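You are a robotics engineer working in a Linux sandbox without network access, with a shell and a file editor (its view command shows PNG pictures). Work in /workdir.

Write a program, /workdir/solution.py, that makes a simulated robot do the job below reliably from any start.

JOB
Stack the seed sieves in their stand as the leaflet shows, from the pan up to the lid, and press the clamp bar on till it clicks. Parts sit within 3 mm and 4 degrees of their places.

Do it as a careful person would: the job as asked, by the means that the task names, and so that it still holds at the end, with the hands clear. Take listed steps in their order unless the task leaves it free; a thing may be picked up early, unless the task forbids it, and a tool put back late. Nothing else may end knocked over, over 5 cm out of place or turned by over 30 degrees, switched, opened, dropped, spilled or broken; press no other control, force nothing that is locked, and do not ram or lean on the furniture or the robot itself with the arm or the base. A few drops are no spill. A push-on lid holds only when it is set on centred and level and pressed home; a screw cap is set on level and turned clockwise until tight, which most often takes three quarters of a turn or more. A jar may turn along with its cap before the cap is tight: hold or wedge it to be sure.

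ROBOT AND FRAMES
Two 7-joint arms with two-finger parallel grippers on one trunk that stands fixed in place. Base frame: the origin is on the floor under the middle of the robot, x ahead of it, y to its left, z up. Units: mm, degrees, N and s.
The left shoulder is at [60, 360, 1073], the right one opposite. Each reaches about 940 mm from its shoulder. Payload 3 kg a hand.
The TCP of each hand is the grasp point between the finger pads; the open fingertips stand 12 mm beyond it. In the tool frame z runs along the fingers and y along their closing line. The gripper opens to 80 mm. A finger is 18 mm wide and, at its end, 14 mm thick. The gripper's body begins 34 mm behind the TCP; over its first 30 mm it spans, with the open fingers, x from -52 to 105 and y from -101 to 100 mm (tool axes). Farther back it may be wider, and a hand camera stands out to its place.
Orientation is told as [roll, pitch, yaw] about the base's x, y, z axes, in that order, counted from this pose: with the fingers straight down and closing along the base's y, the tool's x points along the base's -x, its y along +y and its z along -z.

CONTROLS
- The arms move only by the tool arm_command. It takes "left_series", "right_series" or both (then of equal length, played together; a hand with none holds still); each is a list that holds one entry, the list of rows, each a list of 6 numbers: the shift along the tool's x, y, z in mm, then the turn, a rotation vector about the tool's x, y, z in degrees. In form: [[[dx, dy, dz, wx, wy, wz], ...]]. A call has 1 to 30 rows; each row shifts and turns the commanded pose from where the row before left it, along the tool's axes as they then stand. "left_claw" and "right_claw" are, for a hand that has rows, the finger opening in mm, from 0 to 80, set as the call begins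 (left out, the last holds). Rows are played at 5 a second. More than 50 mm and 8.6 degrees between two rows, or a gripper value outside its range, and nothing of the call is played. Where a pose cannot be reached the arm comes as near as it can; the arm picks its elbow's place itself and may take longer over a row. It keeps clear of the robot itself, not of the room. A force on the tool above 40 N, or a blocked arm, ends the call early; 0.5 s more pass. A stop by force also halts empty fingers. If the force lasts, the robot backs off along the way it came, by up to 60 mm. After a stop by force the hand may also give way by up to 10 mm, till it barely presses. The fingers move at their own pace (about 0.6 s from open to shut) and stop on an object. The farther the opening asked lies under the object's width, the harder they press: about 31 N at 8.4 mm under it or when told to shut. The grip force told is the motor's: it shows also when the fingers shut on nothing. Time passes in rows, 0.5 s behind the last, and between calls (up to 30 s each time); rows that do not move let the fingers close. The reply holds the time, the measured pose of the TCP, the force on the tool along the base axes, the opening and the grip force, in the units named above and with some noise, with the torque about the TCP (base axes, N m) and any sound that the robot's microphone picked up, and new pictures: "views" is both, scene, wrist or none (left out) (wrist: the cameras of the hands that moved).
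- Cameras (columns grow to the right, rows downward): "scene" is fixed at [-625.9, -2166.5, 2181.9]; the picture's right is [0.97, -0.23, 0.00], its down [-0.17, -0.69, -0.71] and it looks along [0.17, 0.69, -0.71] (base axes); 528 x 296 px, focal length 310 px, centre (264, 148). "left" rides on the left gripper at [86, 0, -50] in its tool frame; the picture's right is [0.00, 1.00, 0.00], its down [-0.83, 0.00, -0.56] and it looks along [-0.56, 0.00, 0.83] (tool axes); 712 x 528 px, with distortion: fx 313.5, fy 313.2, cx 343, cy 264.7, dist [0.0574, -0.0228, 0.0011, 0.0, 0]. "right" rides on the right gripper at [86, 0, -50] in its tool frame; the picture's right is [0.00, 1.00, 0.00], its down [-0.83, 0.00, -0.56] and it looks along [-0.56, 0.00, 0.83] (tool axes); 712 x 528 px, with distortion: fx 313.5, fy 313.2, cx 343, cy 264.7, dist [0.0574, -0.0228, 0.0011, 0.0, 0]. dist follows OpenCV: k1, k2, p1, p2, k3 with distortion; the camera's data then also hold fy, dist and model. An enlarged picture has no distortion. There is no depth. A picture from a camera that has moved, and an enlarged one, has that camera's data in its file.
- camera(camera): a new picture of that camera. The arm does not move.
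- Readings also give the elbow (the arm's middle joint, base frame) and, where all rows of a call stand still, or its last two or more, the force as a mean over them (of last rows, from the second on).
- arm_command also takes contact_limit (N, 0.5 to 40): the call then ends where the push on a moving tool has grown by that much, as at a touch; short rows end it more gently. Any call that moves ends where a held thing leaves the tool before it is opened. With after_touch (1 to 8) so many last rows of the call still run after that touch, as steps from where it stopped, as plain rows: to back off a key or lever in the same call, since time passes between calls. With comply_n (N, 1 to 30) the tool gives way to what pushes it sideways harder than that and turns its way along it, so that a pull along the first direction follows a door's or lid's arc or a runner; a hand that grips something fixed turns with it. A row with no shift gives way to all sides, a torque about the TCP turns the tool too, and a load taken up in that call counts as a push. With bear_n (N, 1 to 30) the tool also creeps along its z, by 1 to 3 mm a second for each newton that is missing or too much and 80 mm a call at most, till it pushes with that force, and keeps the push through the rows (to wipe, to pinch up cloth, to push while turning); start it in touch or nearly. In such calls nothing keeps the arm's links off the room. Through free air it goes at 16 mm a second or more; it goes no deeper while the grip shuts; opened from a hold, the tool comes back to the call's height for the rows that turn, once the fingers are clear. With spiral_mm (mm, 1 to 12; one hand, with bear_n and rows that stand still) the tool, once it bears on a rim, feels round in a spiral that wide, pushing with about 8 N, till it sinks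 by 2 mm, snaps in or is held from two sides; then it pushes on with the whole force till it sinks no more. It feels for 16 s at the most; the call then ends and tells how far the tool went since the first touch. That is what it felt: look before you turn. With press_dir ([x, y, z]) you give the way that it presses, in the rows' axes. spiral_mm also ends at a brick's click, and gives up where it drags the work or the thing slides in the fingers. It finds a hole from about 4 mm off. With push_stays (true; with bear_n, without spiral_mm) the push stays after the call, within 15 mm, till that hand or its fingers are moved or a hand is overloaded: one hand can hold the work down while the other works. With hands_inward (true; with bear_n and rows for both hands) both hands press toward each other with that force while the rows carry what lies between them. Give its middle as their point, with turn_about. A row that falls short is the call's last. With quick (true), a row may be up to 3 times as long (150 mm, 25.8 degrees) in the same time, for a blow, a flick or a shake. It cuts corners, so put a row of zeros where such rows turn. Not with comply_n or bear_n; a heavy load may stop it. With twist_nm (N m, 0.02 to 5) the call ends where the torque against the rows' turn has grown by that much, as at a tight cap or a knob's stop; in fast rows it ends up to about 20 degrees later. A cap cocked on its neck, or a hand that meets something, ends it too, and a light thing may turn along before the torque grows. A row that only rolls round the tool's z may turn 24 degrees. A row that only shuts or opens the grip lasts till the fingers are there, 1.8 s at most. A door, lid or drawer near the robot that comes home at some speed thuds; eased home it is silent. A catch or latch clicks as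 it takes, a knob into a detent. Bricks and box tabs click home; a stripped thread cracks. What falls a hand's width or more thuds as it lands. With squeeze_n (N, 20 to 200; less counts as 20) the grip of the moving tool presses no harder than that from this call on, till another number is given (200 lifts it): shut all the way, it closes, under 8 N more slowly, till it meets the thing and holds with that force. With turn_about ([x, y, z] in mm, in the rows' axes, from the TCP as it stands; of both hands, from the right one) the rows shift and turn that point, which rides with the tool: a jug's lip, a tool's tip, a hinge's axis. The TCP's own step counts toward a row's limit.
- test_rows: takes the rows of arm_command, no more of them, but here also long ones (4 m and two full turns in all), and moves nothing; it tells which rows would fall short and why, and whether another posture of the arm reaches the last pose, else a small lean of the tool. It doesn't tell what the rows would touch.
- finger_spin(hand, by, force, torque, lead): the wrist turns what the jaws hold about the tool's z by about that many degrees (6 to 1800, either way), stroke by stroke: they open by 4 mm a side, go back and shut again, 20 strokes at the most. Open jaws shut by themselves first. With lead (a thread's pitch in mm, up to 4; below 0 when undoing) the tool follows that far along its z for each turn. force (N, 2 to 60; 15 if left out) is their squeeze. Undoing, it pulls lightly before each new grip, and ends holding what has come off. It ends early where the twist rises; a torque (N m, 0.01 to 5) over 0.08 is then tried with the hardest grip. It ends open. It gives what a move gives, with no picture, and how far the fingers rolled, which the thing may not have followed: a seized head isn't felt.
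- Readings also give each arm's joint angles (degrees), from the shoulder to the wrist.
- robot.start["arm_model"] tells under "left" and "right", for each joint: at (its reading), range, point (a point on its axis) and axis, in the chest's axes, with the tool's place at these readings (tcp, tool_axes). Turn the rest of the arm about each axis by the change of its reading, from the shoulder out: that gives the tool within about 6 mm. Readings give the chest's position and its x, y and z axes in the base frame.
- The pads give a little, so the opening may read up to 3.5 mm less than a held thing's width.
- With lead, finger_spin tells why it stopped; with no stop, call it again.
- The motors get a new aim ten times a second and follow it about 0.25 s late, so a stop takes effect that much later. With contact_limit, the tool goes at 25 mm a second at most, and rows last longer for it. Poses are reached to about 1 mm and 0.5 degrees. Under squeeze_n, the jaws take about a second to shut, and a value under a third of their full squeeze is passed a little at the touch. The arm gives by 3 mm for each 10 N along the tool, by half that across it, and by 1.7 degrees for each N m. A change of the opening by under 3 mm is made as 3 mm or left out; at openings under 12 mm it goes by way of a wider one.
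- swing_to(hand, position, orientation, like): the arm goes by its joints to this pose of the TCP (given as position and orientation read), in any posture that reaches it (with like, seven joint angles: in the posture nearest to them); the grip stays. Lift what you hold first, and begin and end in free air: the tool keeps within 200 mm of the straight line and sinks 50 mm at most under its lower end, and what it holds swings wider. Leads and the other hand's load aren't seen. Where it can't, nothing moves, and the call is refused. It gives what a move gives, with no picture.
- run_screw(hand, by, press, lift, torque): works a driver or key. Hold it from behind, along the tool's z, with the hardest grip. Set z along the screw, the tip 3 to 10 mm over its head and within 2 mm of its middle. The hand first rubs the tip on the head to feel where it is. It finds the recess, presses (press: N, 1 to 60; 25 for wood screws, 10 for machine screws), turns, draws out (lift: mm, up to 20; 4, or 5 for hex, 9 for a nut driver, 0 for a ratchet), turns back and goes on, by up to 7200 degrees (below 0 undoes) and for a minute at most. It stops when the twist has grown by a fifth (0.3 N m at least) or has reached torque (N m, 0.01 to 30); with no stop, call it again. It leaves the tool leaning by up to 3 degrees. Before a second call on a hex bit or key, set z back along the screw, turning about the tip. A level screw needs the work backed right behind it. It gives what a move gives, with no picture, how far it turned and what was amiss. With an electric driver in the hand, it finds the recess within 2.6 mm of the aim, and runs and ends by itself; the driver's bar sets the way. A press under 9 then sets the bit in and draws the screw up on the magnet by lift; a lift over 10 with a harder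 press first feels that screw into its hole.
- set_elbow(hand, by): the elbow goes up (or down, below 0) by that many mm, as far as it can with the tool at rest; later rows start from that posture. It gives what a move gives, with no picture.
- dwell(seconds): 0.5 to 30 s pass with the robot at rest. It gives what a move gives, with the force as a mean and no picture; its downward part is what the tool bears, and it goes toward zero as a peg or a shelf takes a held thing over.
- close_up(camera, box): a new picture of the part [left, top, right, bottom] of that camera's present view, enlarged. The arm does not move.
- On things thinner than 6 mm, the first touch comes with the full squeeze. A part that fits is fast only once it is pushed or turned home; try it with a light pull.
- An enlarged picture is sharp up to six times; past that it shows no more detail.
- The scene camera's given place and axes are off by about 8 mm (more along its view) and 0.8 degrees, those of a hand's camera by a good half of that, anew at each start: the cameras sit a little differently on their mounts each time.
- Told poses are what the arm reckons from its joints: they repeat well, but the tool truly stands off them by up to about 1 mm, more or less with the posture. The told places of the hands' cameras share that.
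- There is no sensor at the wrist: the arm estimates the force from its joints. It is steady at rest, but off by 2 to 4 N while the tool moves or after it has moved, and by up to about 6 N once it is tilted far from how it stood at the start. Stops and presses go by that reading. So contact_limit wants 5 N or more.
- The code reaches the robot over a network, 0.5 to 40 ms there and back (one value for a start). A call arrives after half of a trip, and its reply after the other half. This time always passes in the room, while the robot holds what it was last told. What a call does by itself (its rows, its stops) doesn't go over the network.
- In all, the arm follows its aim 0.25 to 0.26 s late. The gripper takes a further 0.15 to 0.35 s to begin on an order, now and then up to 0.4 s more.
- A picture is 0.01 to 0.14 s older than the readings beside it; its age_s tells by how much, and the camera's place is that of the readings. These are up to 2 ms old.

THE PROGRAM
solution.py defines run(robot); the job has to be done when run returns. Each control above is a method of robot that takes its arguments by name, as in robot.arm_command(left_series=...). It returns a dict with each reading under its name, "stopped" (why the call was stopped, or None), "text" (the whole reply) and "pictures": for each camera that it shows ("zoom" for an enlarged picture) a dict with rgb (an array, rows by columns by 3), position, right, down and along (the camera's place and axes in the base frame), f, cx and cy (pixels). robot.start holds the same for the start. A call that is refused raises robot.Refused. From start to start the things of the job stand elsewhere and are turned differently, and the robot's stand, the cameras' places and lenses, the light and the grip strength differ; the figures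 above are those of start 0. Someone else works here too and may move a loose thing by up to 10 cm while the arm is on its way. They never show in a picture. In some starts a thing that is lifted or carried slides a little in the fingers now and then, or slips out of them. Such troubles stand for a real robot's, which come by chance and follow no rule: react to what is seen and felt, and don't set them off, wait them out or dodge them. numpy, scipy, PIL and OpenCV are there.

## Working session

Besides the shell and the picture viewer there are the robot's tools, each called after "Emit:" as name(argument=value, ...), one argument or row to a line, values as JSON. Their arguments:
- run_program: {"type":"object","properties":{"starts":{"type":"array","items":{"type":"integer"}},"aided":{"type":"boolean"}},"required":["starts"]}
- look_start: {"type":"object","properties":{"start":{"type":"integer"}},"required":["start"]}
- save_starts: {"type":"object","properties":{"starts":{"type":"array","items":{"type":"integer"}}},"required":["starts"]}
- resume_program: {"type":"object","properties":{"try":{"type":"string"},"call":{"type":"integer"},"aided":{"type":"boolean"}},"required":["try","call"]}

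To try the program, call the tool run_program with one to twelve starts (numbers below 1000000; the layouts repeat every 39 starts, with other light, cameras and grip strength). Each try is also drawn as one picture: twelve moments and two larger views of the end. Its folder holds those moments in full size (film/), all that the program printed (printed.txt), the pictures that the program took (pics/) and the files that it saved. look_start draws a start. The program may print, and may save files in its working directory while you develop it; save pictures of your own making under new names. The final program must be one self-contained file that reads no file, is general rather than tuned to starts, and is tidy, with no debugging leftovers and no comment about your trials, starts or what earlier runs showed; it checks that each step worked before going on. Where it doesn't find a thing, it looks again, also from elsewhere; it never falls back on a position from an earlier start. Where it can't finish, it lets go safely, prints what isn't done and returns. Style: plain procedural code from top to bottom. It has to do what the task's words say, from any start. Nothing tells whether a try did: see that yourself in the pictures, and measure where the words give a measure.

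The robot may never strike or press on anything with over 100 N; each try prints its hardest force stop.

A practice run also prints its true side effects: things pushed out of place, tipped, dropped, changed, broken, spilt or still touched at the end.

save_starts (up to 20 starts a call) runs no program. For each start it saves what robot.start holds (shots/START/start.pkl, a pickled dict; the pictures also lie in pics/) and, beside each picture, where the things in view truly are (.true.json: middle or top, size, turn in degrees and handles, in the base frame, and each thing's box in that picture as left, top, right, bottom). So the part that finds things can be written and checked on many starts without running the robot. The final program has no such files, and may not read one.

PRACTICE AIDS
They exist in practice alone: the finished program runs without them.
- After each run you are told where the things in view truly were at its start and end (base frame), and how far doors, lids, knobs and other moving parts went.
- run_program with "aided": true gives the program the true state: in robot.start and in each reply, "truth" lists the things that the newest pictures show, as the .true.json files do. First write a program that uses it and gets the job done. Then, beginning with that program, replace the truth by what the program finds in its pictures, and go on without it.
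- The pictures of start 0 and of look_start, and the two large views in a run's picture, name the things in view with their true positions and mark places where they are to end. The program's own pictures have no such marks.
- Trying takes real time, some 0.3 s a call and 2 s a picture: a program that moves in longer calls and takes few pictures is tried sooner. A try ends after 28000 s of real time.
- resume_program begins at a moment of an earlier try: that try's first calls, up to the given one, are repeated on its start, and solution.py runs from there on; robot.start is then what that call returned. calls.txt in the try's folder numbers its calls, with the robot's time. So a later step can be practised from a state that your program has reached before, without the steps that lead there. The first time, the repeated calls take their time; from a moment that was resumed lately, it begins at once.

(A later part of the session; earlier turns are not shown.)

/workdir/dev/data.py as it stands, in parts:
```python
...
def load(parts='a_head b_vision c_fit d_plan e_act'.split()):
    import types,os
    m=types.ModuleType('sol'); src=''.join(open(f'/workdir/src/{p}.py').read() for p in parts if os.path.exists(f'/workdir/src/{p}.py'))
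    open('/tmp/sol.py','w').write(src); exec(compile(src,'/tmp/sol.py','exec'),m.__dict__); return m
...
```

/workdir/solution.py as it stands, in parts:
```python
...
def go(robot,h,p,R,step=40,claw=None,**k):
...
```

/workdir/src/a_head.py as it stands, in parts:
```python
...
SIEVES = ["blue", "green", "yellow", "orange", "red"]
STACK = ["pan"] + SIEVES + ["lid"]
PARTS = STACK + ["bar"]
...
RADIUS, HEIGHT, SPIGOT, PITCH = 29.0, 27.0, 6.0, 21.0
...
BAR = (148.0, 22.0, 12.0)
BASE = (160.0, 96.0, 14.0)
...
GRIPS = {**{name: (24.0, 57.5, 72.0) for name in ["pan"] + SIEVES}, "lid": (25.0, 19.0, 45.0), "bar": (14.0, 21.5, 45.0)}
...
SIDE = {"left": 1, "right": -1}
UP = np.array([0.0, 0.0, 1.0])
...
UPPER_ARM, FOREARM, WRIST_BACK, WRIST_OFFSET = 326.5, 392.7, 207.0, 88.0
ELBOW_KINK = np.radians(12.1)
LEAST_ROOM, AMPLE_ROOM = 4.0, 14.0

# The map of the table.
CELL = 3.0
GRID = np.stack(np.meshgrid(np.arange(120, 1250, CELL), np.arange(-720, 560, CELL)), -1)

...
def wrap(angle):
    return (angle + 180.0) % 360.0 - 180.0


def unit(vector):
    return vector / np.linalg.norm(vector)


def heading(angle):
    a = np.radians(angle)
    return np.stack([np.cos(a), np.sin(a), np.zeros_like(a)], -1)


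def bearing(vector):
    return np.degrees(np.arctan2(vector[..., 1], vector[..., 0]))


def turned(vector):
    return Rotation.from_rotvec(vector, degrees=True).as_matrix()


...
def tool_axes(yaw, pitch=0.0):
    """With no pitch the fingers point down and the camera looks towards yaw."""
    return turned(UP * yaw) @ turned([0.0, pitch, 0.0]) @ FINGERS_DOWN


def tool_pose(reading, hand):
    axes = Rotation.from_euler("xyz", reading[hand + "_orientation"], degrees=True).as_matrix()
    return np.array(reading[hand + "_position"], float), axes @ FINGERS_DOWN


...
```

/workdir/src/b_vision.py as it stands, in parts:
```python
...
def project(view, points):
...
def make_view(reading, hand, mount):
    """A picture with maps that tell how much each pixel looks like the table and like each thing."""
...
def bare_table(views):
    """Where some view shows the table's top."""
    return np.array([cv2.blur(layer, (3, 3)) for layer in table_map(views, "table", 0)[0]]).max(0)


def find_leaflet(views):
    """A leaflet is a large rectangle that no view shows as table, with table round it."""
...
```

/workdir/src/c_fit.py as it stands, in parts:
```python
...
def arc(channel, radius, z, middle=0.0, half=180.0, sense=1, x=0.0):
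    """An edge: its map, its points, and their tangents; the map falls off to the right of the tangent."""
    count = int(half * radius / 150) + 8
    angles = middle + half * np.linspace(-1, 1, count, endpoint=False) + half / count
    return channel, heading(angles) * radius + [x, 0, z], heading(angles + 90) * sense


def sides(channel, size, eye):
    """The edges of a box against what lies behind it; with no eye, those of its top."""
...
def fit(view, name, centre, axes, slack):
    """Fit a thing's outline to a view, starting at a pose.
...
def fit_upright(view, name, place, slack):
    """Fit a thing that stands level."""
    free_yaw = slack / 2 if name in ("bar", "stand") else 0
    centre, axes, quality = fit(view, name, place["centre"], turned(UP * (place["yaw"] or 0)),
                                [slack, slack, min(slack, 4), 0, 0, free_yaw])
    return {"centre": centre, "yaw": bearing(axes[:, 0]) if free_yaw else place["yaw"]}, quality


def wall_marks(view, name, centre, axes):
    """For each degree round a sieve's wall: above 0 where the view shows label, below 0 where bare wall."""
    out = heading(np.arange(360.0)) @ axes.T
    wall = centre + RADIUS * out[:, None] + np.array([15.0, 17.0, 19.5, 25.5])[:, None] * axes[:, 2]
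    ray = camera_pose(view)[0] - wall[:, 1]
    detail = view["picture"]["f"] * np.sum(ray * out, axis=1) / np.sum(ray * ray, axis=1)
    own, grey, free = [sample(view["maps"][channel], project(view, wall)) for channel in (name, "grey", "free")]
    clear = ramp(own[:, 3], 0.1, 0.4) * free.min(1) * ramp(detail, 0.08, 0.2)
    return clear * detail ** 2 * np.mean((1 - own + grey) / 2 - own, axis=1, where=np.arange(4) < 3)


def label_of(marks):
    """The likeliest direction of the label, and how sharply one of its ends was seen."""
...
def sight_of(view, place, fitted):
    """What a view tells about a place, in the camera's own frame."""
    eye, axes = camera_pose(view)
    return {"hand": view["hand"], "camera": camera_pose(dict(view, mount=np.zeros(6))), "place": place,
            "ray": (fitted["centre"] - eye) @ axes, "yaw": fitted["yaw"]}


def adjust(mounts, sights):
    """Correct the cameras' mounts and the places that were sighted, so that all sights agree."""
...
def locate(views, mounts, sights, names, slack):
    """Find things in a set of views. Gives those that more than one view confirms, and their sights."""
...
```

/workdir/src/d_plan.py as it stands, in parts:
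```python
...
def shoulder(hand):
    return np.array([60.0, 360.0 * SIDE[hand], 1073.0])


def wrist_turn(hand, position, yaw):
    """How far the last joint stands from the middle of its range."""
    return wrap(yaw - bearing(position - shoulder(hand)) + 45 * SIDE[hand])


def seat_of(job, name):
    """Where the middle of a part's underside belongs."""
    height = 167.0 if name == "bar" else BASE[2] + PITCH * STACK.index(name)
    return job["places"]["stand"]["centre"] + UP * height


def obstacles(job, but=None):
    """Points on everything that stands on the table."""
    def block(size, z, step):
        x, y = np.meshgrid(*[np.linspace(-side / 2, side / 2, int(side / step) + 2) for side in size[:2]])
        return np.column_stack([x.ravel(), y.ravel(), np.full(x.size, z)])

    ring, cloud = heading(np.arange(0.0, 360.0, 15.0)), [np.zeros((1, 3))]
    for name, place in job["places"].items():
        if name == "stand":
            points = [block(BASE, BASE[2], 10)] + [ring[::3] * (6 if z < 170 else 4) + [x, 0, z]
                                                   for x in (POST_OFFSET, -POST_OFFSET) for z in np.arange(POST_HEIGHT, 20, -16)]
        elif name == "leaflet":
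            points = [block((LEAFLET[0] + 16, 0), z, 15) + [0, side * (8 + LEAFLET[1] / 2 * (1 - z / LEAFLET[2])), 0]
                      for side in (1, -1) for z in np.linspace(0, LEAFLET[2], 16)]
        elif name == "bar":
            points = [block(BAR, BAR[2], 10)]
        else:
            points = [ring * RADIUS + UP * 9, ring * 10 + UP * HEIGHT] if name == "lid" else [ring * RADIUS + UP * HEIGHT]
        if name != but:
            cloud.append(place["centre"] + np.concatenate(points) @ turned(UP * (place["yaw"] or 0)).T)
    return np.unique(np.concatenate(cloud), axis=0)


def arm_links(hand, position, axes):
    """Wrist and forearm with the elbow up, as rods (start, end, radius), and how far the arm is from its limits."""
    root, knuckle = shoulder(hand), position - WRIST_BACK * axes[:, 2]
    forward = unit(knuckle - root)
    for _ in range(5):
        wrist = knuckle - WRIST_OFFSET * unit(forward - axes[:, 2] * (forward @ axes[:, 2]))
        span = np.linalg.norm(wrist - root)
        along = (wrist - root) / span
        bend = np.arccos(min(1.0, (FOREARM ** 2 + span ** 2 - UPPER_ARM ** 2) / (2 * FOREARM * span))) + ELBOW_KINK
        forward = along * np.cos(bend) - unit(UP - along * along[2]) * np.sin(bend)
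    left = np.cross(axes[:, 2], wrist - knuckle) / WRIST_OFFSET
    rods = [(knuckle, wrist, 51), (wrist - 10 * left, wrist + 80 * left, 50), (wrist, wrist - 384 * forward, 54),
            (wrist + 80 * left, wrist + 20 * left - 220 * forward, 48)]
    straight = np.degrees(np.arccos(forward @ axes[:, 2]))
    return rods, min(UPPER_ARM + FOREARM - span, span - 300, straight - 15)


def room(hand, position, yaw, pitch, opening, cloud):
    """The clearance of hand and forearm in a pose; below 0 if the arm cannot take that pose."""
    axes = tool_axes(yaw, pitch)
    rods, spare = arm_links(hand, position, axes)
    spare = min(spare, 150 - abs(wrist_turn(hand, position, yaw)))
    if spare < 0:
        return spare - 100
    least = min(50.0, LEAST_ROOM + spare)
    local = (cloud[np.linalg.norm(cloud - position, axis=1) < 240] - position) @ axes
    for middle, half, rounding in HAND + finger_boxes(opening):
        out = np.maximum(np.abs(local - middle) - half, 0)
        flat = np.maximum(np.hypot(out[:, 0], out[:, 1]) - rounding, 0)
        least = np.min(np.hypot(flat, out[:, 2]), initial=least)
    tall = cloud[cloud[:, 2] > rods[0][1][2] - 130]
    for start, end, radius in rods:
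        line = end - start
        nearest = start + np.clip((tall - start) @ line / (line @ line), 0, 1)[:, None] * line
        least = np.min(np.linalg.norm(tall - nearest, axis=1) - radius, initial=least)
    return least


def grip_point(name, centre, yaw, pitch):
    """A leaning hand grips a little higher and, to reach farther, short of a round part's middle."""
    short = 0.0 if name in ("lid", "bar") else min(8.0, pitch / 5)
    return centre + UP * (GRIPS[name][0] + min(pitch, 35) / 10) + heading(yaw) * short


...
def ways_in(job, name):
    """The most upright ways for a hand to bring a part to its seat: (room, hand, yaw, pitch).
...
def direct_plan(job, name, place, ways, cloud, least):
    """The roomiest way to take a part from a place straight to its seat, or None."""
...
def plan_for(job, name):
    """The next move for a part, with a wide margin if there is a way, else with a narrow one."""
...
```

View /workdir/view/m.png

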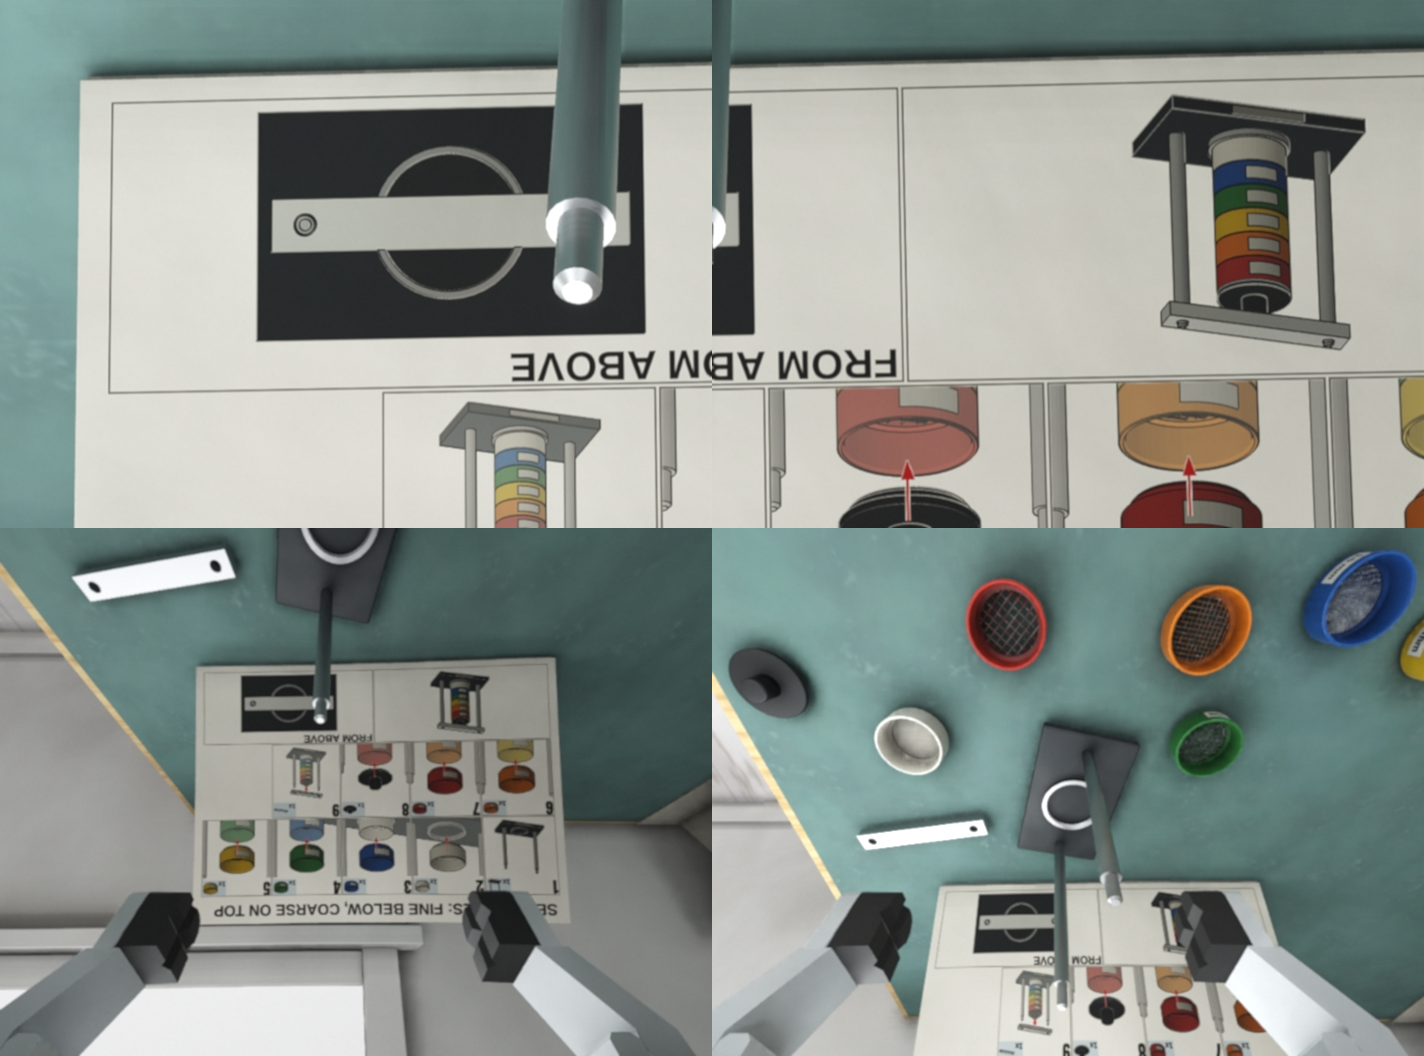

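```bash
cd /workdir && python3 - <<'E'
import re
p='src/d_plan.py'; s=open(p).read()
old=s[s.index('def arm_links'):s.index('def room(')]
new='''def arm_links(hand, position, axes):
    """Wrist and forearm with the elbow up, as rods (start, end, radius), and how far the arm is from its limits."""
    root, knuckle = shoulder(hand), position - WRIST_BACK * axes[:, 2]
    forward, leaning = unit(knuckle - root), axes[2, 2] > -0.999
    for _ in range(4 if leaning else 1):
        wrist = knuckle - WRIST_OFFSET * unit(forward - axes[:, 2] * (forward @ axes[:, 2]))
        span = np.linalg.norm(wrist - root)
        along = (wrist - root) / span
        bend = np.arccos(min(1.0, (FOREARM ** 2 + span ** 2 - UPPER_ARM ** 2) / (2 * FOREARM * span))) + ELBOW_KINK
        forward = along * np.cos(bend) - unit(UP - along * along[2]) * np.sin(bend)
    left = np.cross(axes[:, 2], wrist - knuckle) / WRIST_OFFSET
    rods = [(knuckle, wrist, 51), (wrist - 10 * left, wrist + 80 * left, 50), (wrist, wrist - 384 * forward, 54),
            (wrist + 80 * left, wrist + 20 * left - 220 * forward, 48)]
    longest = max(span, np.linalg.norm(wrist + UP * (TRANSIT - position[2]) - root))
    wrist_bend = np.degrees(np.arccos(forward @ axes[:, 2])) if leaning else 90.0
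    from_other = np.linalg.norm((position - PARK * [1, -SIDE[hand], 1])[:2])
    return rods, min(UPPER_ARM + FOREARM - longest, span - 270, wrist_bend - 20, from_other - 270)


'''
s=s.replace(old,new); open(p,'w').write(s)
p='src/a_head.py'; s=open(p).read()
s=s.replace('''LEAST_ROOM, AMPLE_ROOM = 4.0, 14.0
''','''LEAST_ROOM, AMPLE_ROOM = 4.0, 14.0
TRANSIT, LOOK_HEIGHT = 985.0, 66.0
PARK = np.array([330.0, 400.0, 1150.0])
OUTLOOKS = [((420, 100, 1130), -10, 22), ((600, 170, 1100), -100, 12), ((740, 80, 1090), -190, 22)]
''')
open(p,'w').write(s)
E
time python3 dev/t_plan.py $(seq 0 19) > /tmp/p1.txt 2>&1 & 
cd /workdir; time python3 dev/t_plan.py $(seq 20 38) > /tmp/p2.txt 2>&1; wait; cat /tmp/p1.txt /tmp/p2.txt
```

```text
0 pan r14/10|blu r14/9|gre r11/9|yel l14 r14/9|ora r14/9|red r14/9|lid r14/7|bar shove r p-14 o50 d19 m28 r14/13 2
1 pan r14/10|blu r10/9|gre r14/9|yel l14p35 l14/9|ora r14/9|red l14/9|lid l14/7|bar shove l p0 o0 d67 m28 l14/13 2
2 pan r14/10|blu r12/9|gre r14/9|yel l14/9|ora l14/9|red l14p15 l14/9|lid l14/7|bar shove l p0 o0 d79 m11 shove l p0 o50 d31 m21 l14/13 2
3 pan r14/10|blu l14/9|gre l9/4|yel l14p25 l14/9|ora l14/9|red l14/9|lid l14/7|bar NONE 1
4 pan r14/10|blu r10/9|gre r14/9|yel l13p10 l14/9|ora r14p5 l14/9|red l8/9|lid l14/7|bar l14/13 2
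5 pan r14/10|blu l14/9|gre l14/9|yel r14p25 r14/9|ora r9/9|red l14/9|lid r10/7|bar shove r p-14 o50 d43 m26 r14/13 1
6 pan l14/10|blu l14/9|gre l14/9|yel r14p10 r14/9|ora r14/9|red r14/9|lid l14/7|bar r14/13 1
7 pan r14/10|blu r14/9|gre r14/9|yel r14p15 r14/9|ora r11/9|red l14/9|lid r14/7|bar shove l p0 o0 d79 m27 r14/13 2
8 pan r14/10|blu r14/9|gre r14/9|yel r14p20 r14/9|ora l13/8|red r14p10 r14/9|lid l14/7|bar shove r p0 o50 d31 m22 l13/13 2
9 pan r14/10|blu r14/9|gre r14p20 r14/9|yel r14p5 r14/9|ora l14/9|red r14/9|lid r14/7|bar shove r p14 o0 d127 m11 r12/13 2
10 pan r14/10|blu r7p25 r14/9|gre r14/9|yel r14/9|ora l12p30 l14/9|red l14/9|lid l14/7|bar l14/13 2
11 pan r14/10|blu l14/9|gre r9/9|yel r10p30 l14/9|ora r14/9|red r14/9|lid r14/7|bar NONE 1
12 pan r14/10|blu l14p20 l14/9|gre l14/9|yel r14/9|ora r14/9|red r10/9|lid r14p35 r14/7|bar shove r p0 o0 d31 m29 r14/13 2
13 pan r14p20 r14/10|blu l14p5 r14/9|gre r14/9|yel r14/9|ora r14/9|red r9p35 r14/9|lid r14/7|bar r14/13 2
14 pan r14/10|blu l14/9|gre r14/9|yel r14p15 r14/9|ora r14/9|red l14/9|lid r14/7|bar r14/13 1
15 pan r14/10|blu l14/9|gre l14/9|yel r14/9|ora r14/9|red l14/9|lid l14/7|bar r14/13 1
16 pan r14/10|blu l14p20 l14/9|gre l14/9|yel l14/9|ora l14 l14/9|red l14p5 l14/9|lid l13/7|bar l14/13 3
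17 pan r14/10|blu r14/9|green?|yel l14p35 l14/14|ora l9/8|red r14/9|lid r12/7|bar l14/13 1
18 pan r14/10|blu l14p5 l14/9|gre l14/9|yel r14p5 r14/9|ora r14 r14/9|red l14/9|lid l14/7|bar r9/13 3
19 pan r14p20 r14/10|blu l14/9|gre l14/9|yel l14p15 l14/9|ora r9/9|red r14/9|lid r14/7|bar NONE 3
31
20 pan r14/10|blu r14p5 r14/9|gre r12/9|yel r14p15 l14/9|ora l14/9|red l14/9|lid r14/7|bar r14/13 2
21 pan r14/10|blu r14/9|gre r14/9|yel l14p10 l14/9|ora l14/9|red r11p30 l14/9|lid l14/7|bar shove l p0 o0 d43 m29 l14/13 2
22 pan r14/10|blu r14/9|green?|yel l14/14|ora l14/9|red l14p15 l14/9|lid l14/7|bar shove l p0 o50 d19 m26 r10/13 1
23 pan r14/10|blu r14/9|gre r14/9|yel r14p15 r14/9|ora r14/9|red r14/9|lid r14/7|bar r14/13 1
24 pan r14/10|blu r14/9|gre r14/9|yel l14/9|ora l11/9|red r14 r10/9|lid r14/7|bar shove l p14 o0 d31 m13 r10p45 l14/13 2
25 pan r14/10|blu r14/9|gre r14/9|yel l14 r14/9|ora r14/9|red l14 r14/9|lid r14/7|bar shove r p-14 o50 d31 m5 shove l p0 o50 d19 m30 r14/13 2
26 pan r14/10|blu r14/9|gre r14/9|yel r14/9|ora r14/9|red l14p5 l14/9|lid r14/7|bar r14/13 1
27 pan r14/10|blu l14/9|gre l14/9|yel r14 r14/9|ora r12/9|red l14p5 l12/9|lid l14/7|bar l14/13 2
28 pan r14/10|blu l14p5 l14/9|gre l12/9|yel r14/9|ora l14/9|red l14/9|lid?|bar NONE 2
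29 pan r14/10|blu r12/9|gre r14/9|yel r10/9|ora l14/9|red r14p5 r14/9|lid l14/7|bar l14/13 2
30 pan r14/10|blu r12/9|gre r14/9|yel l14p25 l14/9|ora r14p10 r14/9|red r14p10 r14/9|lid r14/7|bar r14/13 3
31 pan l14/10|blu l14/9|green?|yel r14p25 r14/14|ora r10/8|red l8/9|lid l14/7|bar l14/13 1
32 pan l14p5 l14/10|blu l14/9|gre l14/9|yel r14 r14/9|ora r10/7|red l14/9|lid l14/7|bar shove l p0 o0 d43 m29 l14/13 4
33 pan r14/10|blu l14p25 l14/9|gre l14/9|yel l14/9|ora l14/9|red l14/9|lid l14/7|bar r14/13 2
34 pan r14/10|blu r11/9|gre r14/9|yel r3p35 r14/9|ora r14/9|red r10/9|lid r14/7|bar NONE 2
35 pan?|blu l14/11|gre l14/9|yel l14p10 l14/9|ora l14/9|red l14/9|lid l14/7|bar l14/13 1
36 pan r14/10|blu l14p5 l14/9|gre l14/9|yel l14/9|ora l14/9|red l14/9|lid l14/7|bar shove r p-14 o50 d43 m22 r13/13 2
37 pan r14/10|blu r14/9|gre r14p20 r14/9|yel r14/9|ora r10/9|red l13p30 r14/9|lid r14/7|bar r14/13 2
38 pan r14/10|blu r14/5|gre r14/9|yel l14 r14/9|ora NONE|red r14/9|lid r8p35 r14/7|bar r14/13 3
29
real	0m36.674s
user	0m35.855s
sys	0m0.175s

real	0m38.588s
user	0m38.083s
sys	0m0.219s
```

```bash
cd /workdir && cat > src/e_act.py <<'E'

# ---------------------------------------------------------------- moving

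def stance(job, hand):
    """Position, yaw and pitch of a hand."""
    position, axes = tool_pose(job["now"], hand)
    yaw = bearing(axes[:, 1]) - 90
    return position, yaw, np.degrees(np.arcsin(-axes[:, 2] @ heading(yaw)))


def rows_to(job, hand, goal, step):
    """Rows along a straight line to a stance; the wrist turns the way round that its range allows."""
    first, last = [np.array([*position, wrist_turn(hand, position, yaw), pitch])
                   for position, yaw, pitch in (stance(job, hand), goal)]
    for count in range(int(np.linalg.norm((last - first)[:3]) / step) + 1, 1000):
        poses = [tool_pose(job["now"], hand)]
        poses += [(at[:3], tool_axes(at[3] - wrist_turn(hand, at[:3], 0.0), at[4]))
                  for at in np.linspace(first, last, count + 1)[1:]]
        rows = np.array([[*(end - start) @ axes, *Rotation.from_matrix(axes.T @ after).as_rotvec(degrees=True)]
                         for (start, axes), (end, after) in zip(poses, poses[1:])])
        if np.linalg.norm(rows[:, 3:], axis=1).max() < 8.3:
            return rows.tolist()


def play(job, hand, rows, opening=None, **options):
    """Play rows, and tell whether they were stopped. Raises RuntimeError if the held part is gone."""
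    if opening is not None:
        options[hand + "_claw"] = float(opening)
    for first in range(0, len(rows), 30):
        job["now"] = job["robot"].arm_command(**{hand + "_series": [rows[first:first + 30]]}, **options)
        if job["held"] and job["now"][hand + "_gripper_width"] < GRIPS[job["held"]["name"]][1] - 8:
            job["held"] = None
            raise RuntimeError("it slipped out of the fingers")
        if job["now"]["stopped"]:
            return True
    return False


def move(job, hand, position, yaw, pitch, step=45.0, **options):
    return play(job, hand, rows_to(job, hand, (np.array(position, float), yaw, pitch), step), **options)


def settle(job, hand, position, yaw, pitch, within=0.7, **options):
    """Go to a stance that is close by, and make up for what the arm falls short."""
    for _ in range(4):
        at, now_yaw, now_pitch = stance(job, hand)
        if max(np.linalg.norm(at - position), abs(wrap(now_yaw - yaw)), abs(now_pitch - pitch)) < within:
            return
        move(job, hand, position, yaw, pitch, step=10.0, **options)
    if np.linalg.norm(stance(job, hand)[0] - position) > within + 3:
        raise RuntimeError("the hand did not get there")


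def feel_to(job, hand, position, yaw, pitch):
    """Go among the things on the table, slowly, so that an unexpected touch stops the hand."""
    for _ in range(2):
        if not move(job, hand, position, yaw, pitch, contact_limit=9.0):
            return
    raise RuntimeError("something is in the hand's way")


def rise(job, hand, height=TRANSIT):
    position, yaw, pitch = stance(job, hand)
    if position[2] < height - 3:
        move(job, hand, [*position[:2], height], yaw, pitch, step=25.0)


def park(job, hand):
    spot = PARK * [1, SIDE[hand], 1]
    if np.linalg.norm(stance(job, hand)[0] - spot) > 20:
        rise(job, hand, TRANSIT + 60)
        move(job, hand, spot, -90.0 * SIDE[hand], 0.0)


def travel(job, hand, position, yaw, pitch, opening=None):
    """Go over everything on the table to a stance above a position, with the other hand out of the way."""
    job["hand"], above = hand, np.array([*position[:2], TRANSIT])
    park(job, "right" if hand == "left" else "left")
    at, now_yaw, now_pitch = stance(job, hand)
    if max(np.linalg.norm((at - above)[:2]), abs(wrap(now_yaw - yaw)), abs(now_pitch - pitch)) > 4:
        rise(job, hand)
        move(job, hand, above + UP * 40 * (at[2] > TRANSIT + 50), yaw, pitch, step=35.0, opening=opening)
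        settle(job, hand, above, yaw, pitch, within=1.5)
    elif opening is not None:
        set_jaws(job, hand, opening)


def set_jaws(job, hand, opening):
    for _ in range(3):
        before = job["now"][hand + "_gripper_width"]
        play(job, hand, [[0.0] * 6], opening)
        width = job["now"][hand + "_gripper_width"]
        if min(abs(width - opening), abs(width - before)) < 1.5:
            break
    return width


# ---------------------------------------------------------------- looking

def look(job, hand):
    return make_view({**job["now"], **job["robot"].camera(camera=hand)}, hand, job["mounts"][hand])


def note_label(place, marks):
    place["marks"] = place.get("marks", 0) + marks
    place["label"], place["sharpness"] = label_of(place["marks"])


def survey(job):
    """Find the stand, the leaflet and the parts that are still to be stacked; look from more places if one is missing."""
    loose = [name for name in PARTS if name not in job["seated"]]
    views, places = [], {}
    for outlooks in (OUTLOOKS, MORE_OUTLOOKS):
        for hand in sorted(SIDE, key=lambda hand: hand != job["hand"]):
            park(job, "right" if hand == "left" else "left")
            rise(job, hand, TRANSIT + 60)
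            for (x, y, z), yaw, pitch in outlooks:
                move(job, hand, (x, y * SIDE[hand], z), yaw * SIDE[hand], pitch, opening=80)
                views.append(look(job, hand))
            job["hand"] = hand
        if not job["sights"]:
            locate(views, job["mounts"], [], STACK, 12)
        places, sights = locate(views, job["mounts"], job["sights"], loose + ["stand"], 5)
        if len(places) > len(loose):
            break
    job["sights"] += sights
    if "stand" not in places:
        raise RuntimeError("the stand is not to be seen")
    for name in set(SIEVES) & set(places):
        note_label(places[name], sum(wall_marks(view, name, places[name]["centre"], np.eye(3)) for view in views))
    places["leaflet"] = find_leaflet(views)[0]
    job.update(places=places, bare=bare_table(views))
    for name in job["seated"]:
        places[name] = {"centre": seat_of(job, name), "yaw": None}


def inspect(job, hand, name):
    """Look closely at a part before it is taken, and correct its place."""
    view, place = look(job, hand), job["places"][name]
    fitted, quality = fit_upright(view, name, place, 8)
    if quality < 0.65:
        raise RuntimeError("it is not where it was")
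    if np.linalg.norm(fitted["centre"] - place["centre"]) < 5:
        job["sights"].append(sight_of(view, place, fitted))
        adjust(job["mounts"], job["sights"])
    else:
        place.pop("marks", None)
    fitted = fit_upright(view, name, fitted, 3)[0]
    job["places"][name] = place = dict(place, centre=np.append(fitted["centre"][:2], place["centre"][2]), yaw=fitted["yaw"])
    if name in SIEVES:
        note_label(place, wall_marks(view, name, fitted["centre"], np.eye(3)))


def look_at_held(job, hand):
    """Measure how the part sits in the fingers. Gives the view, with that part blanked out."""
    view, held = look(job, hand), job["held"]
    name, (position, axes) = held["name"], tool_pose(job["now"], hand)
    for slack in ([4, 2, 4, 0, 6, 0], [12, 3, 12, 0, 20, 0]):
        centre, own, quality = fit(view, name, position + axes @ held["centre"], axes @ held["axes"], slack)
        if quality > 0.65:
            break
    else:
        raise RuntimeError("it has shifted in the fingers")
    held.update(centre=(centre - position) @ axes, axes=axes.T @ own)
    if name in SIEVES:
        note_label(held, wall_marks(view, name, centre, own))
    blank_out(view, name, centre, own)
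    return view


# ---------------------------------------------------------------- handling

def approach(job, name):
    """Bring an open hand over a part, planning anew until a close look bears the plan out."""
    plan = None
    for _ in range(5):
        place = job["places"][name]
        fresh = plan_for(job, name)
        if fresh is None:
            raise RuntimeError("no hand can get at it")
        if plan and fresh["hand"] == plan["hand"] and abs(wrap(fresh["take"] - plan["take"])) + abs(fresh["pitch"] - plan["pitch"]) < 20:
            return fresh
        plan = fresh
        hand, yaw, pitch = plan["hand"], plan["take"], plan["pitch"]
        over = grip_point(name, place["centre"], yaw, pitch) + UP * LOOK_HEIGHT
        travel(job, hand, over, yaw, pitch, opening=GRIPS[name][2])
        feel_to(job, hand, over, yaw, pitch)
        inspect(job, hand, name)
    return plan_for(job, name)


def take(job, name, plan):
    hand, yaw, pitch, place = plan["hand"], plan["take"], plan["pitch"], job["places"][name]
    _, width, opening = GRIPS[name]
    point = grip_point(name, place["centre"], yaw, pitch)
    travel(job, hand, point, yaw, pitch, opening=opening)
    feel_to(job, hand, point + UP * 25, yaw, pitch)
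    settle(job, hand, point + UP * 25, yaw, pitch, within=1.0)
    feel_to(job, hand, point, yaw, pitch)
    if abs(set_jaws(job, hand, 0) - width) > 4:
        set_jaws(job, hand, opening)
        raise RuntimeError("the fingers did not close on it")
    position, axes = tool_pose(job["now"], hand)
    job["held"] = {"name": name, "centre": (place["centre"] - position) @ axes * [1, 0, 1], "axes": axes.T @ turned(UP * yaw),
                   "from": (position, yaw, pitch)}
    if name in SIEVES:
        note_label(job["held"], np.roll(place["marks"], -round(yaw)) / 4)
    rise(job, hand)


def level_stance(held, centre, yaw):
    """The stance in which the held part is level, with its underside at centre."""
    up = held["axes"][:, 2]
    pitch = np.degrees(np.arctan2(up[0], -up[2]))
    return centre - tool_axes(yaw, pitch) @ held["centre"], yaw, pitch


def touch_down(job, hand, centre, yaw):
    """Lower the held part till it rests. Gives how far above centre it did."""
    position, yaw, pitch = level_stance(job["held"], centre, yaw)
    for _ in range(2):
        move(job, hand, position - UP * 4, yaw, pitch, step=1.5, contact_limit=6.0)
        left = stance(job, hand)[0][2] - position[2]
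        if left < 2 or job["now"][hand + "_ft_force"][2] > 4:
            break
    return left


def let_go(job, hand):
    name, job["held"] = job["held"]["name"], None
    set_jaws(job, hand, GRIPS[name][2])
    rise(job, hand, stance(job, hand)[0][2] + LOOK_HEIGHT)


def set_down(job, hand, spot, yaw):
    """Stand the held part on the table."""
    held = job["held"]
    position, yaw, pitch = level_stance(held, spot, yaw)
    travel(job, hand, position, yaw, pitch)
    feel_to(job, hand, position + UP * 30, yaw, pitch)
    look_at_held(job, hand)
    feel_to(job, hand, *level_stance(held, spot + UP * 7, yaw))
    touch_down(job, hand, spot, yaw)
    job["places"][held["name"]] = place = {"centre": spot.copy(), "yaw": yaw if held["name"] == "bar" else None}
    if "marks" in held:
        note_label(place, np.roll(held["marks"], round(yaw)) / 4)
    let_go(job, hand)


def check_stand(job, view):
    """Make sure that the stand is where it was."""
    stand = job["places"]["stand"]
    fitted, quality = fit_upright(view, "base" if job["seated"] else "stand", stand, 6)
    if quality < 0.4 or np.linalg.norm((fitted["centre"] - stand["centre"])[:2]) > 6:
        raise RuntimeError("the stand is not where it was")
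    return fitted


def seat_seen(job, view, name):
    """Where a view shows the seat of a part."""
    below = ["stand", *STACK][PARTS.index(name)]
    place = job["places"][below]
    fitted, quality = fit_upright(view, below, place, 4)
    if quality < 0.4:
        raise RuntimeError("its seat is not to be seen")
    return seat_of(job, name) + (fitted["centre"] - place["centre"]) * [1, 1, 0]


def line_up(job, hand, name, yaw, gap):
    """Hold the part level at a gap over its seat, going by views that show both. Gives the seat and the yaw."""
    held, stand = job["held"], job["places"]["stand"]
    seat = seat_of(job, name)
    feel_to(job, hand, *level_stance(held, seat + UP * (gap + 8), yaw))
    for _ in range(3):
        view = look_at_held(job, hand)
        seat = seat_seen(job, view, name)
        if name in SIEVES:
            yaw = stand["yaw"] + job["front"] - held["label"]
        goal = level_stance(held, seat + UP * gap, yaw)
        if room(hand, *level_stance(held, seat, yaw), GRIPS[name][2], obstacles(job, but=name)) < 0:
            raise RuntimeError("the hand has no room to seat it")
        position, now_yaw, now_pitch = stance(job, hand)
        settle(job, hand, *goal, contact_limit=9.0)
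        if max(np.linalg.norm((goal[0] - position)[:2]), abs(wrap(now_yaw - yaw)) / 2, abs(now_pitch - goal[2]) / 2) < 2.5:
            break
    return seat, yaw


def nest(job, hand, name, yaw):
    """Lower the held part into the one below."""
    for _ in range(3):
        seat, yaw = line_up(job, hand, name, yaw, SPIGOT + 4)
        if touch_down(job, hand, seat, yaw) < SPIGOT / 2:
            return
    raise RuntimeError("it does not go in")


def clamp(job, hand, yaw):
    """Lower the bar on to the pins and press it until it clicks."""
    for _ in range(3):
        seat, yaw = line_up(job, hand, "bar", yaw, 21)
        if touch_down(job, hand, seat + UP * 4, yaw) < 8:
            play(job, hand, [[0.0] * 6] * 8, bear_n=30.0, press_dir=(-UP @ tool_pose(job["now"], hand)[1]).tolist())
            if "snap" in str(job["now"].get("heard")):
                return
    raise RuntimeError("it does not click")


def check_seated(job, hand, name):
    """Look at a part that has been let go on the stack."""
    view, seat = look(job, hand), seat_of(job, name)
    yaw = job["places"]["stand"]["yaw"] if name == "bar" else None
    job["places"][name] = place = {"centre": seat, "yaw": yaw}
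    centre, axes, quality = fit(view, name, seat, turned(UP * (yaw or 0)), [3, 3, 4, 3, 3, 0])
    if quality < 0.55:
        raise RuntimeError("it is not on the stack")
    if name in SIEVES:
        note_label(place, wall_marks(view, name, centre, axes))
        if abs(wrap(place["label"] - job["places"]["stand"]["yaw"] - job["front"])) > 3.5:
            return False
    return np.linalg.norm((centre - seat)[:2]) < 4 and centre[2] - seat[2] < 3


def fit_part(job, name):
    """Make the next move for a part; tells whether it is in its place after that."""
    if name not in job["places"]:
        raise RuntimeError("it is not to be seen")
    plan = approach(job, name)
    hand, yaw = plan["hand"], plan["put"]
    take(job, name, plan)
    if plan["spot"] is not None:
        set_down(job, hand, plan["spot"], yaw)
        return False
    travel(job, hand, *level_stance(job["held"], seat_of(job, name), yaw))
    check_stand(job, look_at_held(job, hand))
    if name == "bar":
        clamp(job, hand, yaw)
    else:
        nest(job, hand, name, yaw)
    let_go(job, hand)
    return check_seated(job, hand, name)


def put_back(job):
    """Return the held part to where it was taken from."""
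    hand, (position, yaw, pitch) = job["hand"], job["held"]["from"]
    travel(job, hand, position, yaw, pitch)
    move(job, hand, position + UP * 15, yaw, pitch, contact_limit=7.0)
    move(job, hand, position - UP * 3, yaw, pitch, step=2.0, contact_limit=6.0)
    let_go(job, hand)


def choose_front(job):
    """The long side of the stand to which most labels can be turned in one go."""
    def merit(front):
        trial = dict(job, front=front)
        ways = {name: ways_in(trial, name) for name in SIEVES if name in job["places"]}
        return sum(5 * bool(own) + bool(direct_plan(trial, name, job["places"][name], own, obstacles(job, but=name), 2 * LEAST_ROOM))
                   for name, own in ways.items())

    return max((90.0, -90.0), key=merit)


def run(robot):
    job = {"robot": robot, "now": robot.start, "hand": "left", "held": None, "seated": [], "front": None,
           "places": None, "mounts": {hand: np.zeros(6) for hand in SIDE}, "sights": []}
    for hand in SIDE:
        rise(job, hand, PARK[2] - 20)
    moves = 0
    while len(job["seated"]) < len(PARTS) and moves < 10:
        name = PARTS[len(job["seated"])]
        moves += 1
        try:
            if job["held"]:
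                put_back(job)
            if job["places"] is None:
                survey(job)
            job["front"] = job["front"] or choose_front(job)
            if fit_part(job, name):
                job["seated"].append(name)
                moves = 0
        except (RuntimeError, robot.Refused) as trouble:
            print(f"{name}: {trouble}")
            job["places"] = None
    if job["held"]:
        put_back(job)
    for hand in SIDE:
        park(job, hand)
    left = PARTS[len(job["seated"]):]
    print("Not in place: " + ", ".join(left) if left else "The sieves are stacked and the bar has clicked home.")
E
python3 - <<'E'
p='/workdir/src/a_head.py'; s=open(p).read()
s=s.replace('''((740, 80, 1090), -190, 22)]
''','''((740, 80, 1090), -190, 22)]
MORE_OUTLOOKS = [((760, 20, 1060), -120, 30), ((520, -60, 1100), -150, 20), ((380, 60, 1100), -60, 25)]
''')
open(p,'w').write(s)
p='/workdir/src/c_fit.py'; s=open(p).read()
s=s.replace('''    if name == "stand":
        return sides("grey", BASE, eye) + [arc("shine", 32.5, 20.0), arc("shine", 27.7, 20.0, sense=-1)]
''','''    if name in ("stand", "base"):
        ring = [arc("shine", 32.5, 20.0), arc("shine", 27.7, 20.0, sense=-1)]
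        return sides("grey", BASE, eye) + (ring if name == "stand" else [])
''')
s=s.replace('''free_yaw = slack / 2 if name in ("bar", "stand") else 0''','''free_yaw = 0 if name in STACK else slack / 2''')
s=s.replace('''def wall_marks(''','''def blank_out(view, name, centre, axes):
    """Keep later fits from using the pixels that a part covers."""
    if name == "bar":
        rim = np.array([(x, y, 0) for x in (1, -1) for y in (1, -1)]) * (np.array(BAR) / 2 + 1)
        points = [rim, rim + UP * BAR[2]]
    else:
        rim = heading(np.arange(0.0, 360.0, 10.0))
        points = [rim * (RADIUS - 1), rim * (RADIUS + 0.5) + UP * SPIGOT, rim * (RADIUS + 0.5) + UP * (9 if name == "lid" else HEIGHT)]
    pixels = project(view, centre + np.concatenate(points) @ axes.T)
    cv2.fillConvexPoly(view["maps"]["free"], cv2.convexHull(pixels.astype(np.int32)), 0)


def wall_marks(''')
open(p,'w').write(s)
E
cat > dev/debug.py <<'E'


# ======== development appendix
import pickle as _pk, time as _time, traceback as _tb
_D = {'f': None, 'job': None, 'T': {}, 'views': []}
_N = {'seed pan': 'pan', 'sieve lid': 'lid', 'clamp bar': 'bar', 'sieve stand': 'stand', 'leaflet': 'leaflet', **{c + ' sieve': c for c in SIEVES}}
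def _fmt(v):
    if isinstance(v, np.ndarray): return '[' + ' '.join(f'{x:.1f}' for x in v.ravel()[:9]) + ']'
    if isinstance(v, (float, np.floating)): return f'{v:.2f}'
    if isinstance(v, dict): return '{' + ' '.join(f'{k}={_fmt(x)}' for k, x in v.items() if k not in ('marks', 'axes', 'from')) + '}'
    if isinstance(v, (list, tuple)): return '(' + ' '.join(_fmt(x) for x in v) + ')'
    return str(v)
def _log(*a):
    t = _D['job']['now'].get('clock', 0) if _D['job'] else 0
    _D['f'].write(f'{t:6.1f} ' + ' '.join(_fmt(x) for x in a) + '\n'); _D['f'].flush()
class _Robot:
    def __init__(s, r): s.r = r; s.start = r.start; s.Refused = r.Refused; s.n = 0
    def __getattr__(s, k):
        def call(**kw):
            s.n += 1
            try: rep = getattr(s.r, k)(**kw)
            except s.Refused as e: _log('REFUSED', k, e); raise
            for t in rep.get('truth') or []:
                if t['name'] in _N: _D['T'][_N[t['name']]] = t
            if k == 'arm_command':
                h = 'left' if 'left_series' in kw else 'right'
                o = {a: b for a, b in kw.items() if 'series' not in a}
                _log(f'      #{s.n}', h[0], len(kw[h + '_series'][0]), o if o else '', '->', np.array(rep[h + '_position']), np.array(rep[h + '_orientation']), 'F', np.array(rep[h + '_ft_force']), 'w', rep[h + '_gripper_width'], (rep['stopped'] or '')[:90], rep.get('heard') or '')
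            elif k == 'camera':
                h = kw['camera']; now = {**_D['job']['now'], **rep}
                pic = dict(rep['pictures'][h]); pic['rgb'] = cv2.imencode('.jpg', pic['rgb'], [cv2.IMWRITE_JPEG_QUALITY, 97, cv2.IMWRITE_JPEG_SAMPLING_FACTOR, cv2.IMWRITE_JPEG_SAMPLING_FACTOR_444])[1]
                with open('views.pkl', 'ab') as f:
                    _pk.dump(dict(n=s.n, hand=h, reading={**{a: b for a, b in now.items() if a.startswith(h)}, 'pictures': {h: pic}}, mount=_D['job']['mounts'][h].copy(), truth=rep.get('truth'),
                              held=_D['job']['held'], places=_D['job']['places'], seated=_D['job']['seated'], by=[x.name for x in _tb.extract_stack()[-5:-2]]), f)
                _log(f'      #{s.n} picture', h)
            return rep
        return call
def _err(name, centre):
    t = _D['T'].get('stand' if name == 'base' else name)
    return '' if t is None else 'err' + _fmt(np.array([centre[0] - t['centre'][0], centre[1] - t['centre'][1], centre[2] - t['foot_top_z'][0]])) + f" true yaw {t['yaw']} tilt {t['tilt']}"
def _wrap(name, after):
    inner = globals()[name]
    def outer(*a, **k):
        t0 = _time.process_time()
        if a and isinstance(a[0], dict) and 'robot' in a[0] and _D['job'] is None: _D['job'] = a[0]
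        try: r = inner(*a, **k)
        except RuntimeError as e: _log('!!', name, e); raise
        if after: after(r, _time.process_time() - t0, *a, **k)
        return r
    globals()[name] = outer
def _after_survey(r, dt, job):
    _log('survey', dt, job['mounts'])
    for n, p in job['places'].items(): _log('   ', n, p, _err(n, p['centre']))
    _pk.dump({k: v for k, v in job.items() if k in ('places', 'bare', 'hand', 'seated', 'front')}, open(f"survey{int(job['now']['clock'])}.pkl", 'wb'))
def _after_fit(r, dt, view, name, centre, axes, slack):
    if not any(x.name == 'locate' for x in _tb.extract_stack()):
        _log('   fit', name, r[0], 'moved', r[0] - centre, 'yaw', bearing(r[1][:, 0]), 'tilt', np.degrees(r[1][:2, 2]), 'q', r[2], _err(name, r[0]))
_wrap('rise', None)
_wrap('survey', _after_survey); _wrap('fit', _after_fit)
_wrap('plan_for', lambda r, dt, job, name: _log('PLAN', name, r, dt))
_wrap('note_label', lambda r, dt, place, marks: _log('   label', place['label'], 'sharp', f"{place['sharpness']:.3f}", 'this', label_of(marks)))
_wrap('inspect', lambda r, dt, job, hand, name: _log('inspect', name, job['places'][name], job['mounts'][hand]))
_wrap('touch_down', lambda r, dt, *a: _log('touch_down left', r))
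_wrap('look_at_held', lambda r, dt, job, hand: _log('   held', job['held']))
_wrap('check_seated', lambda r, dt, job, hand, name: _log('SEATED' if r else '!! not seated', name))
_wrap('choose_front', lambda r, dt, job: _log('front', r, dt))
_wrap('fit_part', None)
_run = run
def run(robot):
    _D['f'] = open('log.txt', 'w')
    try: _run(_Robot(robot))
    except Exception: _log(_tb.format_exc()); raise
    _log('END')
E
cat > dev/build.sh <<'E'
#!/bin/bash
cd /workdir; cat src/a_head.py src/b_vision.py src/c_fit.py src/d_plan.py src/e_act.py > solution.py
[ "$1" = final ] || cat dev/debug.py >> solution.py
python3 -c "import solution" && wc -l solution.py
E
chmod +x dev/build.sh; dev/build.sh; python3 -c "
import json; print(json.load(open('shots/1/pics/000_left.true.json'))['things'][0])"
```

```text
1084 solution.py
{'name': 'sieve stand', 'centre': [525.0, -7.0, 832.0], 'size': [160.0, 96.0, 183.0], 'yaw': -180.0, 'tilt': 0, 'foot_top_z': [740.0, 923.0], 'box': [-33, -12, 127, 166]}
```

Emit:
run_program(
  starts=[15],
  aided=true,
)

```text
start 15: the program ran to its end; ended at 579 s after 292 calls; force stops 0; side effects: none; picture: runs/010_start15/film.png
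truly, at the start (base frame, mm): sieve stand middle [476.0, -11.0, 832.0], turned -175.0 degrees; seed pan middle [303.0, -49.0, 753.0], turned 178.0 degrees; blue sieve middle [752.0, 80.0, 753.0], turned -153.0 degrees; green sieve middle [330.0, 42.0, 753.0], turned -85.0 degrees; yellow sieve middle [734.0, -70.0, 753.0], turned 144.0 degrees; orange sieve middle [633.0, -86.0, 753.0], turned 64.0 degrees; red sieve middle [442.0, 118.0, 753.0], turned 151.0 degrees; sieve lid middle [624.0, 105.0, 753.0], turned -82.0 degrees; clamp bar middle [339.0, -130.0, 746.0], turned 18.0 degrees; leaflet middle [606.0, -325.0, 873.0], turned 170.0 degrees
truly, at the end (base frame, mm): sieve stand middle [476.0, -11.0, 832.0], turned -175.0 degrees; seed pan middle [475.0, -11.0, 767.0], turned 177.0 degrees; blue sieve middle [476.0, -11.0, 788.0], turned -175.0 degrees; green sieve middle [476.0, -11.0, 809.0], turned -173.0 degrees; yellow sieve middle [477.0, -10.0, 830.0], turned -176.0 degrees; orange sieve middle [478.0, -10.0, 851.0], turned -173.0 degrees; red sieve middle [478.0, -10.0, 872.0], turned -173.0 degrees; sieve lid middle [478.0, -10.0, 893.0], turned -81.0 degrees; clamp bar middle [476.0, -11.0, 913.0], turned 5.0 degrees; leaflet middle [606.0, -325.0, 873.0], turned 170.0 degrees
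pan: it has shifted in the fingers
green: the fingers did not close on it
bar: it has shifted in the fingers
The sieves are stacked and the bar has clicked home.
```

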